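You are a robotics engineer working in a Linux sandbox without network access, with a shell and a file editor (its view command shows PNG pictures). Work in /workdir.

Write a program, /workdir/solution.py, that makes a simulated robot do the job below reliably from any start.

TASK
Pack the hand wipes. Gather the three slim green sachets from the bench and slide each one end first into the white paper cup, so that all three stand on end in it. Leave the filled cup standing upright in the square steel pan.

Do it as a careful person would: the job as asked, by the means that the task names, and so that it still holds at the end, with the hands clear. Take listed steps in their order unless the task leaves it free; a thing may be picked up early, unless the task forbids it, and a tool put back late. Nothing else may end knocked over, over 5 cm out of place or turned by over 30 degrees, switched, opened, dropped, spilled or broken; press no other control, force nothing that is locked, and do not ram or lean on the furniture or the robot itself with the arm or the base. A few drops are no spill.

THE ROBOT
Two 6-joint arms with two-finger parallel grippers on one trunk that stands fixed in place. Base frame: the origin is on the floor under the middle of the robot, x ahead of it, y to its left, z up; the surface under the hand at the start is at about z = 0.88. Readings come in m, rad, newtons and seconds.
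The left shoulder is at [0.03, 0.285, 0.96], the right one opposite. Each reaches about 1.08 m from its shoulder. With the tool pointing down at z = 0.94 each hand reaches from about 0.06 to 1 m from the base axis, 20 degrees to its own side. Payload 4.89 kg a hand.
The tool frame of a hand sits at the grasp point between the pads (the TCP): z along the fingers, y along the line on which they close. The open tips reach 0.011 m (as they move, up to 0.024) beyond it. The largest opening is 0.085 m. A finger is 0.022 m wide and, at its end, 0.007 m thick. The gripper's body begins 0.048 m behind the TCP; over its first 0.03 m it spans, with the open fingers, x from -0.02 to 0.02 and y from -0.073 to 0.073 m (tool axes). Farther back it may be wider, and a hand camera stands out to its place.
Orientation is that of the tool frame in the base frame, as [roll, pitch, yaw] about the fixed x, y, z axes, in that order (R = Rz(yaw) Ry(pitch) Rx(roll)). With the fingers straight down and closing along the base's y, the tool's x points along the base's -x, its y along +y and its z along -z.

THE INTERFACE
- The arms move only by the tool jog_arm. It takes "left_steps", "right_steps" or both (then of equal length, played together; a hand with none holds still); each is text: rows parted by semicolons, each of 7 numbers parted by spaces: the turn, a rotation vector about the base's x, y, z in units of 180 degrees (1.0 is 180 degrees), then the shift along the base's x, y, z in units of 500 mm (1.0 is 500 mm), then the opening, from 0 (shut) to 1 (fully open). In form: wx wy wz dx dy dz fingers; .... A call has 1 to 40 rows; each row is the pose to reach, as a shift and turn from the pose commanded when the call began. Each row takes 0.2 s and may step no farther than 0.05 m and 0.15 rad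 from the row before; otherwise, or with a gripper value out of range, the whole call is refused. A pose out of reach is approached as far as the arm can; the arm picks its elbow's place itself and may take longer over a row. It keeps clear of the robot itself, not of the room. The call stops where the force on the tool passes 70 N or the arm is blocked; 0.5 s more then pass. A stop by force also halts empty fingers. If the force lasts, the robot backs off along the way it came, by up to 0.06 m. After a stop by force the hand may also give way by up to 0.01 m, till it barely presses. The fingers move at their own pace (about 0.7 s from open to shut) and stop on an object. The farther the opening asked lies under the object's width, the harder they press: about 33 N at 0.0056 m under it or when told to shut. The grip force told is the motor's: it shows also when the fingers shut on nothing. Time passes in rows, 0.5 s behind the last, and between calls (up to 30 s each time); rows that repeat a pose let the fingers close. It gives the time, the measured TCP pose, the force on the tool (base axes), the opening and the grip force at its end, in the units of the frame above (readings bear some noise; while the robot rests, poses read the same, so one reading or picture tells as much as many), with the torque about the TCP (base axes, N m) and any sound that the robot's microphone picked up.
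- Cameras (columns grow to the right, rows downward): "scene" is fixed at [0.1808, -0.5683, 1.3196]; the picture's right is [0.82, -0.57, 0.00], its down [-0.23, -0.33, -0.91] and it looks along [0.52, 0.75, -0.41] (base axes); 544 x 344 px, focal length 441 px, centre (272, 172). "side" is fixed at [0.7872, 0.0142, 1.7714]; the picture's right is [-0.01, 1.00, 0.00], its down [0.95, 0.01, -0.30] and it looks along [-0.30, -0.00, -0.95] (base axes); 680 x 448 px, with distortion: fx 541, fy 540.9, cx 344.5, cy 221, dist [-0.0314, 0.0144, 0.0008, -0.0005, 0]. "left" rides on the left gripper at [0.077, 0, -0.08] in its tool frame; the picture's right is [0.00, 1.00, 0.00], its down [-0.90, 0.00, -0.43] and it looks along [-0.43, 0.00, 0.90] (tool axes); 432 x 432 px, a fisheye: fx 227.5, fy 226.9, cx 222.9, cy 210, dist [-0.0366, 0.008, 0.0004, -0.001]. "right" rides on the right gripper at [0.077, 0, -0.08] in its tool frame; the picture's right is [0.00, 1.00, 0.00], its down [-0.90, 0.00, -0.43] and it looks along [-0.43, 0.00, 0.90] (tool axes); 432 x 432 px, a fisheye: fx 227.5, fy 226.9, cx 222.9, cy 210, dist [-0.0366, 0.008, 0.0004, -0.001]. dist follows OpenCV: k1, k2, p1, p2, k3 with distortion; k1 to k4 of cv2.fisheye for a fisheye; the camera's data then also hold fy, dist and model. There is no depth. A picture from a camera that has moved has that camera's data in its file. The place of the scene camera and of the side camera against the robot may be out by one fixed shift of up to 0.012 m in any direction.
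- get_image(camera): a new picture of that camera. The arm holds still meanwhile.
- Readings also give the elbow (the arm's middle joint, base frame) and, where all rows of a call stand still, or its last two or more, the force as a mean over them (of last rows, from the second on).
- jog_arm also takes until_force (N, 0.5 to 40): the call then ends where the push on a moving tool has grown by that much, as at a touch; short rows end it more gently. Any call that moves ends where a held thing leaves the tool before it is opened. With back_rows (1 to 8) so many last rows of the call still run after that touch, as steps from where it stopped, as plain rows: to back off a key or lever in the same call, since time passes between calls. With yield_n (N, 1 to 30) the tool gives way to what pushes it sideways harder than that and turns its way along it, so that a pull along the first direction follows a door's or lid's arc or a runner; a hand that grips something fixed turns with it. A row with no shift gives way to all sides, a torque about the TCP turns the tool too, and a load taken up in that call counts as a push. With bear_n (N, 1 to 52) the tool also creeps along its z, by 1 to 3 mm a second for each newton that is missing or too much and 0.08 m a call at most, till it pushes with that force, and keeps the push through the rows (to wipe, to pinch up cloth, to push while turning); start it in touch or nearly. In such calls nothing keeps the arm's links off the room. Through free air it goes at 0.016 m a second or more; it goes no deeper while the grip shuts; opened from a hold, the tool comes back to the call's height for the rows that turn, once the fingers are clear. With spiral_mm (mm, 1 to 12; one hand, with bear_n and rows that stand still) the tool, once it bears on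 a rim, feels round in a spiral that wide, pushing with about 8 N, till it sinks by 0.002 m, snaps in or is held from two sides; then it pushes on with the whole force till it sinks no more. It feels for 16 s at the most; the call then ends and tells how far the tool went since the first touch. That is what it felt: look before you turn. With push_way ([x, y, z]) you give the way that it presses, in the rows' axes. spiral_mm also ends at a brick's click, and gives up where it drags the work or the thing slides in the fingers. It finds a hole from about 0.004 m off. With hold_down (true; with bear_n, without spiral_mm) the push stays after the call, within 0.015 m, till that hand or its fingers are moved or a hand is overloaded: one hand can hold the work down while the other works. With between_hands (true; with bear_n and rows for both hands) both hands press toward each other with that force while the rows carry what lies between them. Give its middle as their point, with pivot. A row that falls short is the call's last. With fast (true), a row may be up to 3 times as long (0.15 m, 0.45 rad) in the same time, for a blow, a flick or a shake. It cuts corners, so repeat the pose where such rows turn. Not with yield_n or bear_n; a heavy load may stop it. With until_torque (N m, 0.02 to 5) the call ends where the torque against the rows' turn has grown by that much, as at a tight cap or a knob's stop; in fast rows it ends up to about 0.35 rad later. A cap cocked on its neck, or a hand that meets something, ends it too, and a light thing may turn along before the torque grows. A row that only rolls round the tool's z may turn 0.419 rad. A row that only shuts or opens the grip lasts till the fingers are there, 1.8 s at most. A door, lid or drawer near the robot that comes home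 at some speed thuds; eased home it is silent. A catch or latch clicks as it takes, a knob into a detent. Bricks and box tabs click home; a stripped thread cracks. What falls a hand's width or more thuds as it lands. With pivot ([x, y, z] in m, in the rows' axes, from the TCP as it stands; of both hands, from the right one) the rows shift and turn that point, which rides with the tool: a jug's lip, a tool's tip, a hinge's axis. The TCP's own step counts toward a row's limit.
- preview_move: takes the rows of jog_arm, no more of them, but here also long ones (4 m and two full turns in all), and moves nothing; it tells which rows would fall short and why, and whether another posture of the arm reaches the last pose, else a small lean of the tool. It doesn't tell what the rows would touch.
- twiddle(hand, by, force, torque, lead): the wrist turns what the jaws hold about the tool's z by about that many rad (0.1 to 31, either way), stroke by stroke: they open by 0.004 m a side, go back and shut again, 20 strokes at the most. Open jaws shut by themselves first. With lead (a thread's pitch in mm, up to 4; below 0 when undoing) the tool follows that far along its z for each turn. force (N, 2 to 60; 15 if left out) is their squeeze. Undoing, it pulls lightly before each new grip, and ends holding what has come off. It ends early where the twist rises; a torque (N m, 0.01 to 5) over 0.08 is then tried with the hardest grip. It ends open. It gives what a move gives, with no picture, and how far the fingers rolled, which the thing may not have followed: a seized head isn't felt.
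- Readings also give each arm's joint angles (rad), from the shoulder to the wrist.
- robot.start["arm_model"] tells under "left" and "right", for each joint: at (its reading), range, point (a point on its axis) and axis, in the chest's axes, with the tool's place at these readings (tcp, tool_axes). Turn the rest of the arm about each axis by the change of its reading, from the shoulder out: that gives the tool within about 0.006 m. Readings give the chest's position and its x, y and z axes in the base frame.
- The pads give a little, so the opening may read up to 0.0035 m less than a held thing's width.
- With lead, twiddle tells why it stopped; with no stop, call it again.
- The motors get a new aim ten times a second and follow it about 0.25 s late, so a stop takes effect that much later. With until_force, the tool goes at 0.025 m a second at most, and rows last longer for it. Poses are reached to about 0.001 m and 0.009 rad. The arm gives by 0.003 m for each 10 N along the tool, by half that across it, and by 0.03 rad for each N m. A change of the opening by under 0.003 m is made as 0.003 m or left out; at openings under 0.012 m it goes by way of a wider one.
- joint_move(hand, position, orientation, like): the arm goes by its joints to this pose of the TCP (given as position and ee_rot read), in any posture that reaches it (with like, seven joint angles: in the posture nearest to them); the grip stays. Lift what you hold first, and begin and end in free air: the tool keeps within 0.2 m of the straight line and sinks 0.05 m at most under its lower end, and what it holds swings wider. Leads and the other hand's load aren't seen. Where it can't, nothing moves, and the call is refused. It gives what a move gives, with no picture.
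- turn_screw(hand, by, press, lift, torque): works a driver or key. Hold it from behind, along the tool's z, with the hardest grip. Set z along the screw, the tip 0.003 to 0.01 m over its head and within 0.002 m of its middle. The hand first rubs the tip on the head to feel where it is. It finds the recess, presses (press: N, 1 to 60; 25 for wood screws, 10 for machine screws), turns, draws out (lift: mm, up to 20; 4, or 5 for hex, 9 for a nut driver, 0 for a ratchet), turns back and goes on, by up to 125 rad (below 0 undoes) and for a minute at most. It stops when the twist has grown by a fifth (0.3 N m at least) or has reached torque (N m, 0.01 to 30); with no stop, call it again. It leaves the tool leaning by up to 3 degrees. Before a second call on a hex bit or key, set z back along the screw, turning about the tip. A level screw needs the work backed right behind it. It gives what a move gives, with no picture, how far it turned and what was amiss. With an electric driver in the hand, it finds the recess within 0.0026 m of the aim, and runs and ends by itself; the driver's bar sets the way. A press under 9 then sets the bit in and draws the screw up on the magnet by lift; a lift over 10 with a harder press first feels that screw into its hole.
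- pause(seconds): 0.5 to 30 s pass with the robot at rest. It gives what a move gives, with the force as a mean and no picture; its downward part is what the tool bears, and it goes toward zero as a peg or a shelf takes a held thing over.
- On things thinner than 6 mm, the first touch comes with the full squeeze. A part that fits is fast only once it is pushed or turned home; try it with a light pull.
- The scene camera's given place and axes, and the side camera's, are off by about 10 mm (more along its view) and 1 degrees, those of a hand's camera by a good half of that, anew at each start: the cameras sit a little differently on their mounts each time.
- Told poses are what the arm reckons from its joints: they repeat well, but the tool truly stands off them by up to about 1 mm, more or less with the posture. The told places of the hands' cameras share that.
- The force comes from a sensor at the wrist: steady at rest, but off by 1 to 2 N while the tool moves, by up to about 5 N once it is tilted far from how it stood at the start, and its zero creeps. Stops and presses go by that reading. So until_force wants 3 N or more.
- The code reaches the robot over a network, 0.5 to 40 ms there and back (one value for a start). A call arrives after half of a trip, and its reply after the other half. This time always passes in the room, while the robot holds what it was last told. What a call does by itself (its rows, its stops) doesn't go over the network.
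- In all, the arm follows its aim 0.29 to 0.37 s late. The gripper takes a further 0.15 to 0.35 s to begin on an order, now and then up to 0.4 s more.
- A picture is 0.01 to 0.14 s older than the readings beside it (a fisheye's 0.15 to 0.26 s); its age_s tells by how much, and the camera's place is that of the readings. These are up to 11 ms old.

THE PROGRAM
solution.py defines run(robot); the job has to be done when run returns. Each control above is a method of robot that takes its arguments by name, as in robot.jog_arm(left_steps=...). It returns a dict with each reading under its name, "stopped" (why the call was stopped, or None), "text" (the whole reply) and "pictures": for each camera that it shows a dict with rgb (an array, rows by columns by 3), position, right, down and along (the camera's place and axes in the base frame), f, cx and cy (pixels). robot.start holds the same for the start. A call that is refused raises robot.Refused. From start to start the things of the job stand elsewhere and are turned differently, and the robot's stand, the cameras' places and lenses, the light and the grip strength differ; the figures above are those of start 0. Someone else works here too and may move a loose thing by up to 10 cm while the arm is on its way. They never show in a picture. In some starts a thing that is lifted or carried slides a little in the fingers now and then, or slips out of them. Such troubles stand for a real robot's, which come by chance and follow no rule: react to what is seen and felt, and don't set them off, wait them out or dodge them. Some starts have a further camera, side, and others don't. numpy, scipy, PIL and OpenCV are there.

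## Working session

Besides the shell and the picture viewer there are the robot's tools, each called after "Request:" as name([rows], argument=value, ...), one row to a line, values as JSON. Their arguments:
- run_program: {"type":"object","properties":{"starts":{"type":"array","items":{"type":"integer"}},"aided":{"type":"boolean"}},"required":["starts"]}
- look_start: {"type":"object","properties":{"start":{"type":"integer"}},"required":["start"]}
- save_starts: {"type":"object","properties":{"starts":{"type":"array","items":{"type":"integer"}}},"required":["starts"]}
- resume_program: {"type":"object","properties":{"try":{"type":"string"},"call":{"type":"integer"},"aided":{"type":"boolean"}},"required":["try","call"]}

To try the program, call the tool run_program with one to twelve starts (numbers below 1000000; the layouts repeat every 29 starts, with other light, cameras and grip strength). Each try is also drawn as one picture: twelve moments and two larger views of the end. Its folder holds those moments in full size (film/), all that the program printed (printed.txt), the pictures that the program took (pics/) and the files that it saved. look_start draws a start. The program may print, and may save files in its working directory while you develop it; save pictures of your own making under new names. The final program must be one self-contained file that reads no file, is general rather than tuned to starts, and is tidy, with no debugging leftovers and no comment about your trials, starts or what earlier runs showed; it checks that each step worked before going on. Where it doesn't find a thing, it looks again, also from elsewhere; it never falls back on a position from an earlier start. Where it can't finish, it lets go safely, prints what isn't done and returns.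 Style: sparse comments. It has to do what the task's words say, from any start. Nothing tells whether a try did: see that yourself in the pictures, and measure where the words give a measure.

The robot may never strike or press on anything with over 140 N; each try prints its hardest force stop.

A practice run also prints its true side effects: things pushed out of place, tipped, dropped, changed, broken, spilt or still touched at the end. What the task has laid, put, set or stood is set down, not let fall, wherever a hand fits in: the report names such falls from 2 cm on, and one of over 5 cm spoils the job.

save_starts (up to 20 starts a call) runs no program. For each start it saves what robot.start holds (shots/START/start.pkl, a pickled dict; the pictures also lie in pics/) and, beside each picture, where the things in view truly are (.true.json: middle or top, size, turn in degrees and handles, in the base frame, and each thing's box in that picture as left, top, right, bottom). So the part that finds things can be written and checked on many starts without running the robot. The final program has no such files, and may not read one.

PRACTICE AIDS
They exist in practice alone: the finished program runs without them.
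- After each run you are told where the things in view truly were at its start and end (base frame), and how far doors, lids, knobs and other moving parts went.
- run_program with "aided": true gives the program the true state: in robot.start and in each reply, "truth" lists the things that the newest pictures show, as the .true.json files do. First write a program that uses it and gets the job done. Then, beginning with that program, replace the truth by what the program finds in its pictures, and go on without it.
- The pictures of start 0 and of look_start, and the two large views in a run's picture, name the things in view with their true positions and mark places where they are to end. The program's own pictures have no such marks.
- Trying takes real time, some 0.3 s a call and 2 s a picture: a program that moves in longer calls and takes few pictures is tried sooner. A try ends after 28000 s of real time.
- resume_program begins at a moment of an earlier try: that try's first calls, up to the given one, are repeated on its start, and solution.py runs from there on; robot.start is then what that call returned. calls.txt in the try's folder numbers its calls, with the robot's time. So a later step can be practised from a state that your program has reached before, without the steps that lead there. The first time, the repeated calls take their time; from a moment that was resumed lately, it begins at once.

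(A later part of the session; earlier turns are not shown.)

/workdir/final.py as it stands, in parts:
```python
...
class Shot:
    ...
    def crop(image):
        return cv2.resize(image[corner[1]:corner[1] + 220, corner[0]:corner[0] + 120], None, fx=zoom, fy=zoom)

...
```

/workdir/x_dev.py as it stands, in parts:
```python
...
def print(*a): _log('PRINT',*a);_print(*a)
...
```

View /workdir/tmp_365118.png

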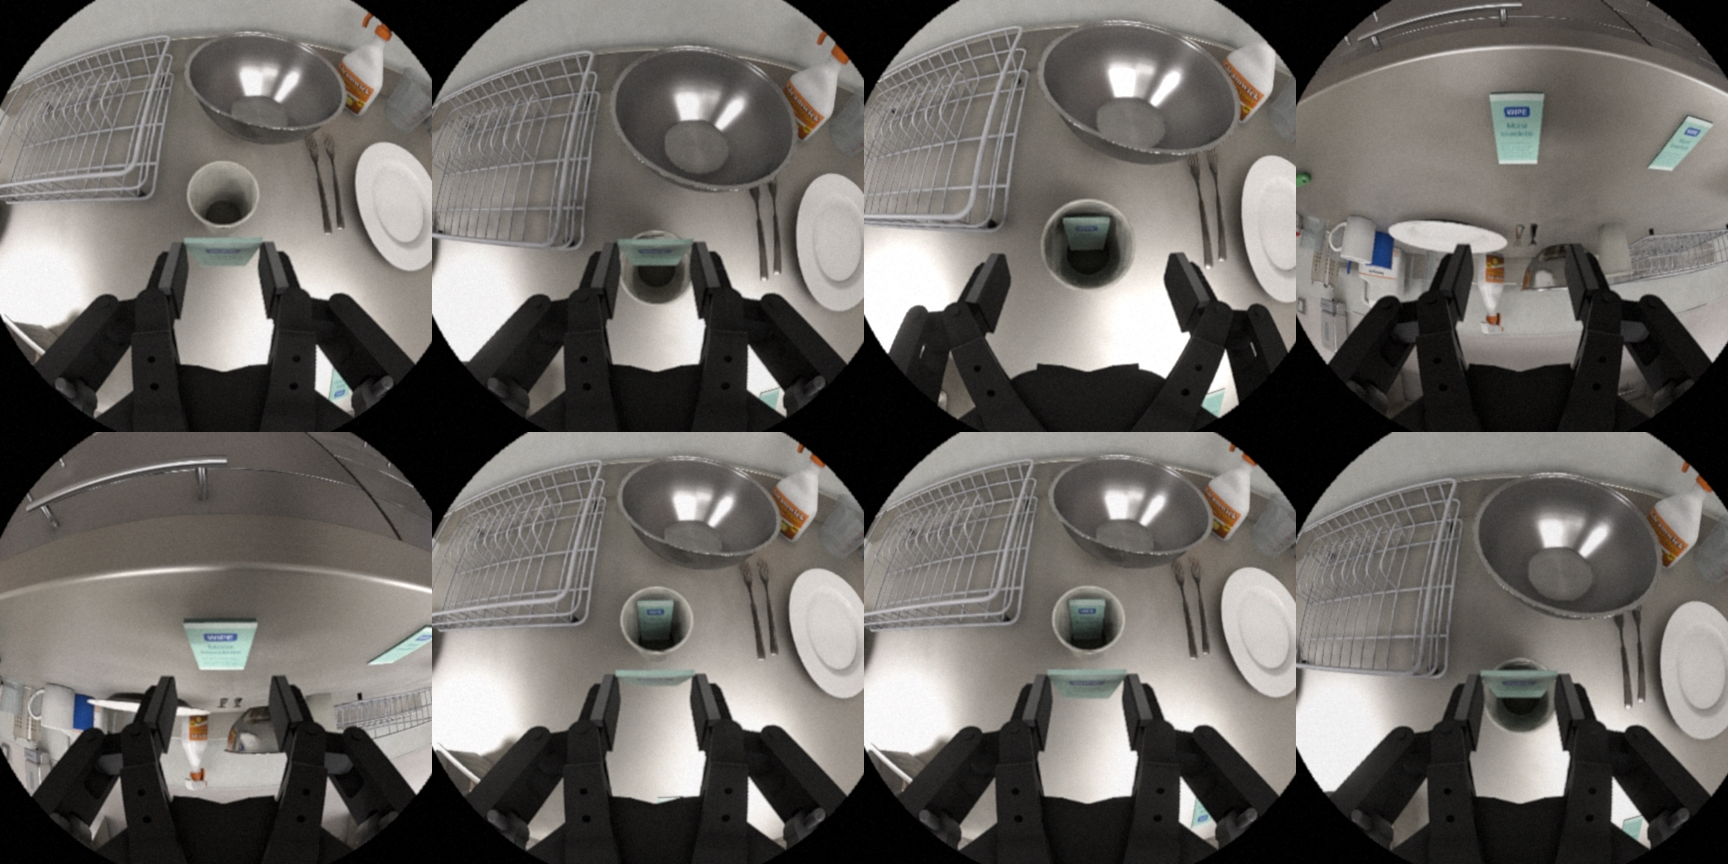

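Request:
run_program(starts=[48211,93377,181903,254760,333019,409482,517356,583921,666047,741598,826313,978204], aided=false)

```text
start 48211: the program ran to its end; ended at 273 s after 136 calls; force stops 0; side effects: none; picture: runs/030_start48211/film.png
truly, at the start (base frame, m): wipe sachet middle [0.631, -0.12, 0.882], turned -90.0 degrees; wipes cup top [0.797, 0.156, 0.886], turned -80.0 degrees; wipe sachet middle [0.631, 0.06, 0.882], turned -90.0 degrees; wipe sachet middle [0.631, -0.03, 0.882], turned -90.0 degrees; paper cup middle [0.797, 0.156, 0.934], turned -80.0 degrees; steel pan top [0.722, 0.41, 0.884], turned 73.0 degrees; steel food pan middle [0.722, 0.41, 0.93], turned 73.0 degrees
truly, at the end (base frame, m): wipe sachet middle [0.735, 0.412, 0.939], turned 98.0 degrees; wipes cup top [0.721, 0.411, 0.89], turned -76.0 degrees; wipe sachet middle [0.722, 0.412, 0.938], turned 98.0 degrees; wipe sachet middle [0.727, 0.412, 0.938], turned 98.0 degrees; paper cup middle [0.721, 0.411, 0.938], turned -76.0 degrees; steel pan top [0.722, 0.41, 0.884], turned 73.0 degrees; steel food pan middle [0.722, 0.41, 0.93], turned 73.0 degrees; dish brush middle [0.665, -0.57, 0.9], turned -90.0 degrees; top utensil cabinet drawer middle [0.788, 0.315, 0.749], slid to 0.0 (shut 0.0, open 0.475)
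truly, parts that move: supplies cabinet drawer slides from 0 (shut) to 475 (open) mm: 0 at the start, 0 to 0 on the way, 0 at the end; top utensil cabinet drawer slides from 0 (shut) to 475 (open) mm: 0 at the start, 0 to 0 on the way, 0 at the end; second utensil cabinet drawer slides from 0 (shut) to 475 (open) mm: 0 at the start, 0 to 0 on the way, 0 at the end

start 93377: the program ran to its end; ended at 265 s after 136 calls; force stops 0; side effects: none; picture: runs/030_start93377/film.png
truly, at the start (base frame, m): wipe sachet middle [0.631, -0.22, 0.882], turned -90.0 degrees; wipes cup top [0.821, 0.149, 0.886], turned -143.0 degrees; wipe sachet middle [0.631, -0.04, 0.882], turned -90.0 degrees; wipe sachet middle [0.631, -0.13, 0.882], turned -90.0 degrees; paper cup middle [0.821, 0.149, 0.934], turned -143.0 degrees; steel pan top [0.733, 0.323, 0.884], turned 94.0 degrees; steel food pan middle [0.733, 0.323, 0.93], turned 94.0 degrees
truly, at the end (base frame, m): wipe sachet middle [0.745, 0.329, 0.939], turned 105.0 degrees; wipes cup top [0.735, 0.324, 0.89], turned -143.0 degrees; wipe sachet middle [0.74, 0.329, 0.939], turned 104.0 degrees; wipe sachet middle [0.749, 0.328, 0.939], turned 105.0 degrees; paper cup middle [0.735, 0.324, 0.938], turned -143.0 degrees; steel pan top [0.733, 0.323, 0.884], turned 93.0 degrees; steel food pan middle [0.733, 0.323, 0.93], turned 93.0 degrees; side plate middle [0.915, 0.619, 0.909], turned -39.0 degrees; dish brush middle [0.665, -0.67, 0.9], turned -90.0 degrees; side plate middle [0.915, 0.62, 0.902], turned -56.0 degrees; side plate middle [0.915, 0.619, 0.896], turned -73.0 degrees; side plate middle [0.915, 0.62, 0.89], turned -90.0 degrees; top utensil cabinet drawer middle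 [0.788, 0.215, 0.749], slid to 0.0 (shut 0.0, open 0.475)
truly, parts that move: supplies cabinet drawer slides from 0 (shut) to 475 (open) mm: 0 at the start, 0 to 0 on the way, 0 at the end; top utensil cabinet drawer slides from 0 (shut) to 475 (open) mm: 0 at the start, 0 to 0 on the way, 0 at the end; second utensil cabinet drawer slides from 0 (shut) to 475 (open) mm: 0 at the start, 0 to 0 on the way, 0 at the end

start 181903: the program ran to its end; ended at 261 s after 132 calls; force stops 0; side effects: none; picture: runs/030_start181903/film.png
truly, at the start (base frame, m): wipe sachet middle [0.631, -0.17, 0.882], turned -90.0 degrees; wipes cup top [0.835, 0.161, 0.886], turned -124.0 degrees; wipe sachet middle [0.631, 0.01, 0.882], turned -90.0 degrees; wipe sachet middle [0.631, -0.08, 0.882], turned -90.0 degrees; paper cup middle [0.835, 0.161, 0.934], turned -124.0 degrees; steel pan top [0.596, 0.304, 0.884], turned 97.0 degrees; steel food pan middle [0.596, 0.304, 0.93], turned 97.0 degrees
truly, at the end (base frame, m): wipe sachet middle [0.606, 0.303, 0.938], turned 99.0 degrees; wipes cup top [0.595, 0.303, 0.89], turned -125.0 degrees; wipe sachet middle [0.601, 0.301, 0.938], turned 99.0 degrees; wipe sachet middle [0.609, 0.305, 0.938], turned 99.0 degrees; paper cup middle [0.595, 0.303, 0.938], turned -125.0 degrees; steel pan top [0.596, 0.304, 0.884], turned 97.0 degrees; steel food pan middle [0.596, 0.304, 0.93], turned 97.0 degrees; dish brush middle [0.665, -0.62, 0.9], turned -90.0 degrees
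truly, parts that move: supplies cabinet drawer slides from 0 (shut) to 475 (open) mm: 0 at the start, 0 to 0 on the way, 0 at the end; top utensil cabinet drawer slides from 0 (shut) to 475 (open) mm: 0 at the start, 0 to 0 on the way, 0 at the end; second utensil cabinet drawer slides from 0 (shut) to 475 (open) mm: 0 at the start, 0 to 0 on the way, 0 at the end

start 254760: the program ran to its end; ended at 277 s after 133 calls; force stops 0; side effects: none; picture: runs/030_start254760/film.png
truly, at the start (base frame, m): wipe sachet middle [0.631, -0.22, 0.882], turned -90.0 degrees; wipes cup top [0.805, -0.123, 0.886], turned -143.0 degrees; wipe sachet middle [0.631, -0.04, 0.882], turned -90.0 degrees; wipe sachet middle [0.631, -0.13, 0.882], turned -90.0 degrees; paper cup middle [0.805, -0.123, 0.934], turned -143.0 degrees; steel pan top [0.767, 0.306, 0.884], turned -115.0 degrees; steel food pan middle [0.767, 0.306, 0.93], turned -115.0 degrees
truly, at the end (base frame, m): wipe sachet middle [0.775, 0.312, 0.938], turned 119.0 degrees; wipes cup top [0.767, 0.306, 0.89], turned -113.0 degrees; wipe sachet middle [0.772, 0.311, 0.938], turned 119.0 degrees; wipe sachet middle [0.779, 0.314, 0.938], turned 119.0 degrees; paper cup middle [0.767, 0.306, 0.938], turned -113.0 degrees; steel pan top [0.767, 0.306, 0.884], turned -115.0 degrees; steel food pan middle [0.767, 0.306, 0.93], turned -115.0 degrees; top utensil cabinet drawer middle [0.788, 0.215, 0.749], slid to 0.0 (shut 0.0, open 0.475); dish brush middle [0.665, -0.67, 0.9], turned -90.0 degrees
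truly, parts that move: supplies cabinet drawer slides from 0 (shut) to 475 (open) mm: 0 at the start, 0 to 0 on the way, 0 at the end; top utensil cabinet drawer slides from 0 (shut) to 475 (open) mm: 0 at the start, 0 to 0 on the way, 0 at the end; second utensil cabinet drawer slides from 0 (shut) to 475 (open) mm: 0 at the start, 0 to 0 on the way, 0 at the end

start 333019: the program ran to its end; ended at 273 s after 136 calls; force stops 0; side effects: none; picture: runs/030_start333019/film.png
truly, at the start (base frame, m): wipe sachet middle [0.581, -0.12, 0.882], turned -90.0 degrees; wipes cup top [0.811, 0.163, 0.886], turned 62.0 degrees; wipe sachet middle [0.581, 0.06, 0.882], turned -90.0 degrees; wipe sachet middle [0.581, -0.03, 0.882], turned -90.0 degrees; paper cup middle [0.811, 0.163, 0.934], turned 62.0 degrees; steel pan top [0.649, 0.261, 0.884], turned -111.0 degrees; steel food pan middle [0.649, 0.261, 0.93], turned -111.0 degrees
truly, at the end (base frame, m): wipe sachet middle [0.655, 0.259, 0.938], turned 100.0 degrees; wipes cup top [0.649, 0.259, 0.89], turned 61.0 degrees; wipe sachet middle [0.663, 0.261, 0.938], turned 100.0 degrees; wipe sachet middle [0.659, 0.26, 0.938], turned 100.0 degrees; paper cup middle [0.649, 0.259, 0.938], turned 61.0 degrees; steel pan top [0.649, 0.261, 0.884], turned -111.0 degrees; steel food pan middle [0.649, 0.261, 0.93], turned -111.0 degrees; dish brush middle [0.615, -0.57, 0.9], turned -90.0 degrees; top utensil cabinet drawer middle [0.738, 0.315, 0.749], slid to 0.0 (shut 0.0, open 0.475)
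truly, parts that move: dial turns from 0 (shut) to 355 (open) degrees: 0 at the start, 0 to 0 on the way, 0 at the end; supplies cabinet drawer slides from 0 (shut) to 475 (open) mm: 0 at the start, 0 to 0 on the way, 0 at the end; top utensil cabinet drawer slides from 0 (shut) to 475 (open) mm: 0 at the start, 0 to 0 on the way, 0 at the end; second utensil cabinet drawer slides from 0 (shut) to 475 (open) mm: 0 at the start, 0 to 0 on the way, 0 at the end

start 409482: the program ran to its end; ended at 273 s after 136 calls; force stops 0; side effects: none; picture: runs/030_start409482/film.png
truly, at the start (base frame, m): wipe sachet middle [0.681, -0.17, 0.882], turned -90.0 degrees; wipes cup top [0.99, 0.072, 0.886], turned -79.0 degrees; wipe sachet middle [0.681, 0.01, 0.882], turned -90.0 degrees; wipe sachet middle [0.681, -0.08, 0.882], turned -90.0 degrees; paper cup middle [0.99, 0.072, 0.934], turned -79.0 degrees; steel pan top [0.734, 0.295, 0.884], turned 24.0 degrees; steel food pan middle [0.734, 0.295, 0.93], turned 24.0 degrees
truly, at the end (base frame, m): wipe sachet middle [0.744, 0.292, 0.938], turned 70.0 degrees; wipes cup top [0.734, 0.295, 0.89], turned -69.0 degrees; wipe sachet middle [0.74, 0.295, 0.938], turned 70.0 degrees; wipe sachet middle [0.748, 0.291, 0.938], turned 70.0 degrees; paper cup middle [0.734, 0.295, 0.938], turned -69.0 degrees; steel pan top [0.734, 0.295, 0.884], turned 24.0 degrees; steel food pan middle [0.734, 0.295, 0.93], turned 24.0 degrees; top utensil cabinet drawer middle [0.838, 0.265, 0.749], slid to 0.0 (shut 0.0, open 0.475)
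truly, parts that move: supplies cabinet drawer slides from 0 (shut) to 475 (open) mm: 0 at the start, 0 to 0 on the way, 0 at the end; top utensil cabinet drawer slides from 0 (shut) to 475 (open) mm: 0 at the start, 0 to 0 on the way, 0 at the end; spray bottle trigger turns from 0 (shut) to 20 (open) degrees: -0 at the start, -0 to -0 on the way, -0 at the end; second utensil cabinet drawer slides from 0 (shut) to 475 (open) mm: 0 at the start, 0 to 0 on the way, 0 at the end

start 517356: the program ran to its end; ended at 276 s after 137 calls; force stops 0; side effects: none; picture: runs/030_start517356/film.png
truly, at the start (base frame, m): wipe sachet middle [0.631, -0.17, 0.882], turned -90.0 degrees; wipes cup top [0.844, 0.152, 0.886], turned -10.0 degrees; wipe sachet middle [0.631, 0.01, 0.882], turned -90.0 degrees; wipe sachet middle [0.631, -0.08, 0.882], turned -90.0 degrees; paper cup middle [0.844, 0.152, 0.934], turned -10.0 degrees; steel pan top [0.628, 0.146, 0.884], turned -57.0 degrees; steel food pan middle [0.628, 0.146, 0.93], turned -57.0 degrees
truly, at the end (base frame, m): wipe sachet middle [0.638, 0.146, 0.939], turned 89.0 degrees; wipes cup top [0.626, 0.147, 0.89], turned -20.0 degrees; wipe sachet middle [0.633, 0.148, 0.938], turned 89.0 degrees; wipe sachet middle [0.642, 0.148, 0.939], turned 89.0 degrees; paper cup middle [0.626, 0.147, 0.938], turned -20.0 degrees; steel pan top [0.628, 0.146, 0.884], turned -57.0 degrees; steel food pan middle [0.628, 0.146, 0.93], turned -57.0 degrees; dish brush middle [0.665, -0.62, 0.9], turned -90.0 degrees
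truly, parts that move: supplies cabinet drawer slides from 0 (shut) to 475 (open) mm: 0 at the start, 0 to 0 on the way, 0 at the end; top utensil cabinet drawer slides from 0 (shut) to 475 (open) mm: 0 at the start, 0 to 0 on the way, 0 at the end; second utensil cabinet drawer slides from 0 (shut) to 475 (open) mm: 0 at the start, 0 to 0 on the way, 0 at the end

start 583921: the program ran to its end; ended at 276 s after 136 calls; force stops 0; side effects: none; picture: runs/030_start583921/film.png
truly, at the start (base frame, m): wipe sachet middle [0.631, -0.17, 0.882], turned -90.0 degrees; wipes cup top [0.791, -0.087, 0.886], turned 46.0 degrees; wipe sachet middle [0.631, 0.01, 0.882], turned -90.0 degrees; wipe sachet middle [0.631, -0.08, 0.882], turned -90.0 degrees; paper cup middle [0.791, -0.087, 0.934], turned 46.0 degrees; steel pan top [0.73, 0.364, 0.884], turned 155.0 degrees; steel food pan middle [0.73, 0.364, 0.93], turned 155.0 degrees
truly, at the end (base frame, m): wipe sachet middle [0.739, 0.37, 0.938], turned 108.0 degrees; wipes cup top [0.729, 0.365, 0.89], turned 65.0 degrees; wipe sachet middle [0.735, 0.367, 0.938], turned 108.0 degrees; wipe sachet middle [0.744, 0.37, 0.939], turned 108.0 degrees; paper cup middle [0.729, 0.365, 0.938], turned 65.0 degrees; steel pan top [0.73, 0.364, 0.884], turned 155.0 degrees; steel food pan middle [0.73, 0.364, 0.93], turned 155.0 degrees; dish brush middle [0.665, -0.62, 0.9], turned -90.0 degrees; top utensil cabinet drawer middle [0.788, 0.265, 0.749], slid to 0.0 (shut 0.0, open 0.475)
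truly, parts that move: supplies cabinet drawer slides from 0 (shut) to 475 (open) mm: 0 at the start, 0 to 0 on the way, 0 at the end; top utensil cabinet drawer slides from 0 (shut) to 475 (open) mm: 0 at the start, 0 to 0 on the way, 0 at the end; second utensil cabinet drawer slides from 0 (shut) to 475 (open) mm: 0 at the start, 0 to 0 on the way, 0 at the end

start 666047: the program ran to its end; ended at 267 s after 132 calls; force stops 0; side effects: none; picture: runs/030_start666047/film.png
truly, at the start (base frame, m): wipe sachet middle [0.631, -0.12, 0.882], turned -90.0 degrees; wipes cup top [0.812, 0.038, 0.886], turned 83.0 degrees; wipe sachet middle [0.631, 0.06, 0.882], turned -90.0 degrees; wipe sachet middle [0.631, -0.03, 0.882], turned -90.0 degrees; paper cup middle [0.812, 0.038, 0.934], turned 83.0 degrees; steel pan top [0.723, 0.275, 0.884], turned -167.0 degrees; steel food pan middle [0.723, 0.275, 0.93], turned -167.0 degrees
truly, at the end (base frame, m): wipe sachet middle [0.729, 0.277, 0.938], turned 81.0 degrees; wipes cup top [0.723, 0.277, 0.89], turned 73.0 degrees; wipe sachet middle [0.733, 0.277, 0.938], turned 81.0 degrees; wipe sachet middle [0.737, 0.276, 0.939], turned 81.0 degrees; paper cup middle [0.723, 0.277, 0.938], turned 73.0 degrees; steel pan top [0.723, 0.275, 0.884], turned -168.0 degrees; steel food pan middle [0.723, 0.275, 0.93], turned -168.0 degrees; dish brush middle [0.665, -0.57, 0.9], turned -90.0 degrees; top utensil cabinet drawer middle [0.788, 0.315, 0.749], slid to 0.0 (shut 0.0, open 0.475)
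truly, parts that move: supplies cabinet drawer slides from 0 (shut) to 475 (open) mm: 0 at the start, 0 to 0 on the way, 0 at the end; top utensil cabinet drawer slides from 0 (shut) to 475 (open) mm: 0 at the start, 0 to 0 on the way, 0 at the end; second utensil cabinet drawer slides from 0 (shut) to 475 (open) mm: 0 at the start, 0 to 0 on the way, 0 at the end

start 741598: the program ran to its end; ended at 274 s after 133 calls; force stops 0; side effects: none; picture: runs/030_start741598/film.png
truly, at the start (base frame, m): wipe sachet middle [0.581, -0.12, 0.882], turned -90.0 degrees; wipes cup top [0.782, -0.059, 0.886], turned -81.0 degrees; wipe sachet middle [0.581, 0.06, 0.882], turned -90.0 degrees; wipe sachet middle [0.581, -0.03, 0.882], turned -90.0 degrees; paper cup middle [0.782, -0.059, 0.934], turned -81.0 degrees; steel pan top [0.646, 0.468, 0.884], turned 179.0 degrees; steel food pan middle [0.646, 0.468, 0.93], turned 179.0 degrees; supplies cabinet drawer middle [0.737, -0.215, 0.744], slid to 0.0 (shut 0.0, open 0.475); dinner plate middle [0.895, -0.28, 0.892], turned -90.0 degrees; mug middle [0.82, -0.5, 0.927], turned -130.0 degrees; dish brush middle [0.615, -0.57, 0.9], turned -90.0 degrees
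truly, at the end (base frame, m): wipe sachet middle [0.655, 0.476, 0.939], turned 142.0 degrees; wipes cup top [0.647, 0.468, 0.89], turned -26.0 degrees; wipe sachet middle [0.652, 0.474, 0.939], turned 142.0 degrees; wipe sachet middle [0.657, 0.48, 0.939], turned 142.0 degrees; paper cup middle [0.647, 0.468, 0.938], turned -26.0 degrees; steel pan top [0.646, 0.468, 0.884], turned 179.0 degrees; steel food pan middle [0.646, 0.468, 0.93], turned 179.0 degrees; dish brush middle [0.615, -0.57, 0.9], turned -90.0 degrees; top utensil cabinet drawer middle [0.738, 0.315, 0.749], slid to 0.0 (shut 0.0, open 0.475)
truly, parts that move: supplies cabinet drawer slides from 0 (shut) to 475 (open) mm: 0 at the start, 0 to 0 on the way, 0 at the end; top utensil cabinet drawer slides from 0 (shut) to 475 (open) mm: 0 at the start, 0 to 0 on the way, 0 at the end; spray bottle trigger turns from 0 (shut) to 20 (open) degrees: -0 at the start, -0 to -0 on the way, -0 at the end; second utensil cabinet drawer slides from 0 (shut) to 475 (open) mm: 0 at the start, 0 to 0 on the way, 0 at the end

start 826313: the program ran to its end; ended at 339 s after 172 calls; force stops 0; side effects: none; picture: runs/030_start826313/film.png
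truly, at the start (base frame, m): wipe sachet middle [0.631, -0.17, 0.882], turned -90.0 degrees; wipes cup top [0.933, -0.056, 0.886], turned -116.0 degrees; wipe sachet middle [0.631, 0.01, 0.882], turned -90.0 degrees; wipe sachet middle [0.631, -0.08, 0.882], turned -90.0 degrees; paper cup middle [0.933, -0.056, 0.934], turned -116.0 degrees; steel pan top [0.715, 0.403, 0.884], turned 164.0 degrees; steel food pan middle [0.715, 0.403, 0.93], turned 164.0 degrees
truly, at the end (base frame, m): wipe sachet middle [0.726, 0.399, 0.939], turned 52.0 degrees; wipes cup top [0.716, 0.404, 0.89], turned -116.0 degrees; wipe sachet middle [0.723, 0.401, 0.939], turned 52.0 degrees; wipe sachet middle [0.729, 0.397, 0.939], turned 52.0 degrees; paper cup middle [0.716, 0.404, 0.938], turned -116.0 degrees; steel pan top [0.715, 0.403, 0.884], turned 164.0 degrees; steel food pan middle [0.715, 0.403, 0.93], turned 164.0 degrees; side plate middle [0.915, 0.669, 0.909], turned -39.0 degrees; dish brush middle [0.665, -0.62, 0.9], turned -90.0 degrees; side plate middle [0.915, 0.67, 0.902], turned -56.0 degrees; side plate middle [0.915, 0.669, 0.896], turned -73.0 degrees; side plate middle [0.915, 0.67, 0.89], turned -90.0 degrees
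truly, parts that move: supplies cabinet drawer slides from 0 (shut) to 475 (open) mm: 0 at the start, 0 to 0 on the way, 0 at the end; top utensil cabinet drawer slides from 0 (shut) to 475 (open) mm: 0 at the start, 0 to 0 on the way, 0 at the end; spray bottle trigger turns from 0 (shut) to 20 (open) degrees: -0 at the start, -0 to -0 on the way, -0 at the end; second utensil cabinet drawer slides from 0 (shut) to 475 (open) mm: 0 at the start, 0 to 0 on the way, 0 at the end
Looking again: this hand can't reach into the cup.

start 978204: the program ran to its end; ended at 264 s after 132 calls; force stops 0; side effects: none; picture: runs/030_start978204/film.png
truly, at the start (base frame, m): wipe sachet middle [0.581, -0.22, 0.882], turned -90.0 degrees; wipes cup top [0.779, 0.022, 0.886], turned -46.0 degrees; wipe sachet middle [0.581, -0.04, 0.882], turned -90.0 degrees; wipe sachet middle [0.581, -0.13, 0.882], turned -90.0 degrees; paper cup middle [0.779, 0.022, 0.934], turned -46.0 degrees; steel pan top [0.632, 0.296, 0.884], turned 174.0 degrees; steel food pan middle [0.632, 0.296, 0.93], turned 174.0 degrees
truly, at the end (base frame, m): wipe sachet middle [0.648, 0.3, 0.939], turned 119.0 degrees; wipes cup top [0.634, 0.295, 0.89], turned -15.0 degrees; wipe sachet middle [0.64, 0.296, 0.939], turned 119.0 degrees; wipe sachet middle [0.644, 0.297, 0.939], turned 119.0 degrees; paper cup middle [0.634, 0.295, 0.938], turned -15.0 degrees; steel pan top [0.632, 0.296, 0.884], turned 174.0 degrees; steel food pan middle [0.632, 0.296, 0.93], turned 174.0 degrees; dish brush middle [0.615, -0.67, 0.9], turned -90.0 degrees; top utensil cabinet drawer middle [0.738, 0.215, 0.749], slid to 0.0 (shut 0.0, open 0.475)
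truly, parts that move: supplies cabinet drawer slides from 0 (shut) to 475 (open) mm: 0 at the start, 0 to 0 on the way, 0 at the end; top utensil cabinet drawer slides from 0 (shut) to 475 (open) mm: 0 at the start, 0 to 0 on the way, 0 at the end; second utensil cabinet drawer slides from 0 (shut) to 475 (open) mm: 0 at the start, 0 to 0 on the way, 0 at the end
```

```bash
cd /workdir && python3 - <<'E'
from PIL import Image, ImageDraw
import glob
d='runs/030_start826313/pics/'
names=sorted(glob.glob(d+'*_left.png'))[9:]
print([n[-12:-9] for n in names])
names=names[:32]
im=Image.new('RGB',(200*8,220*4))
for i,n in enumerate(names):
    c=Image.open(n).crop((120,110,320,330)); ImageDraw.Draw(c).text((2,2),n[-12:-9],fill=(255,0,0))
    im.paste(c,(200*(i%8),220*(i//8)))
im.save('tmp_826313.png')
E
```

```text
['045', '049', '059', '061', '071', '076', '080', '090', '092', '102', '107', '110', '120', '133', '135', '138', '140', '142', '145', '148', '152', '161', '163', '172', '175', '177', '180', '182', '184', '186', '189', '191', '198', '202', '205']
```

View /workdir/tmp_826313.png

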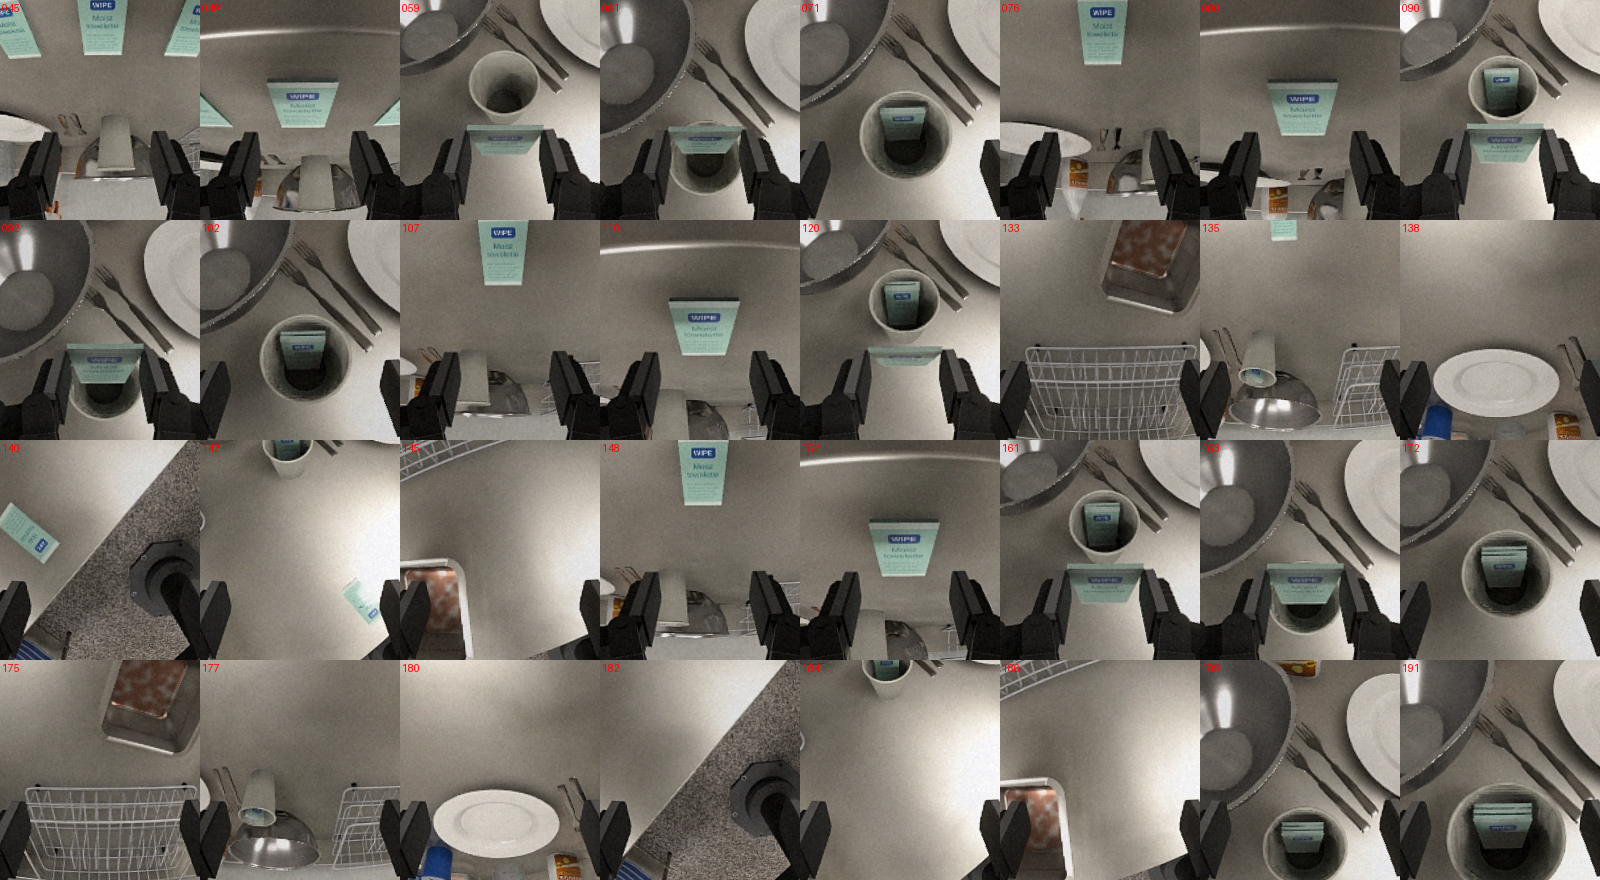

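```bash
cd /workdir && grep -H -E "Looking again|Stopped|Not done" runs/010_*/printed.txt runs/014_*/printed.txt runs/015_*/printed.txt runs/021_*/printed.txt runs/027_*/printed.txt runs/028_*/printed.txt runs/029_*/printed.txt runs/030_*/printed.txt | cut -c1-160
```

```text
runs/010_start121/printed.txt:Looking again: the sachet doesn't sink into the cup.
runs/010_start121/printed.txt:Looking again: the sachet doesn't sink into the cup.
runs/010_start128/printed.txt:Looking again: the sachet doesn't sink into the cup.
runs/014_start144/printed.txt:Stopped: no pan is seen standing on the bench.
runs/014_start144/printed.txt:Not done: only 0 of the 3 sachets were put in the cup.
runs/014_start144/printed.txt:Not done: the filled cup wasn't seen standing in the pan.
runs/015_start148/printed.txt:Looking again: the left arm was stopped: stopped in row 28 (left hand): the held thing left the tool; the commanded pose is now th
runs/015_start148/printed.txt:Not done: only 2 of the 3 sachets were put in the cup.
runs/021_start157/printed.txt:Looking again: the sachet isn't in the fingers.
runs/021_start157/printed.txt:Not done: only 2 of the 3 sachets are known to be in the cup.
runs/029_start365118/printed.txt:Looking again: this hand can't reach into the cup.
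runs/030_start826313/printed.txt:Looking again: this hand can't reach into the cup.
```

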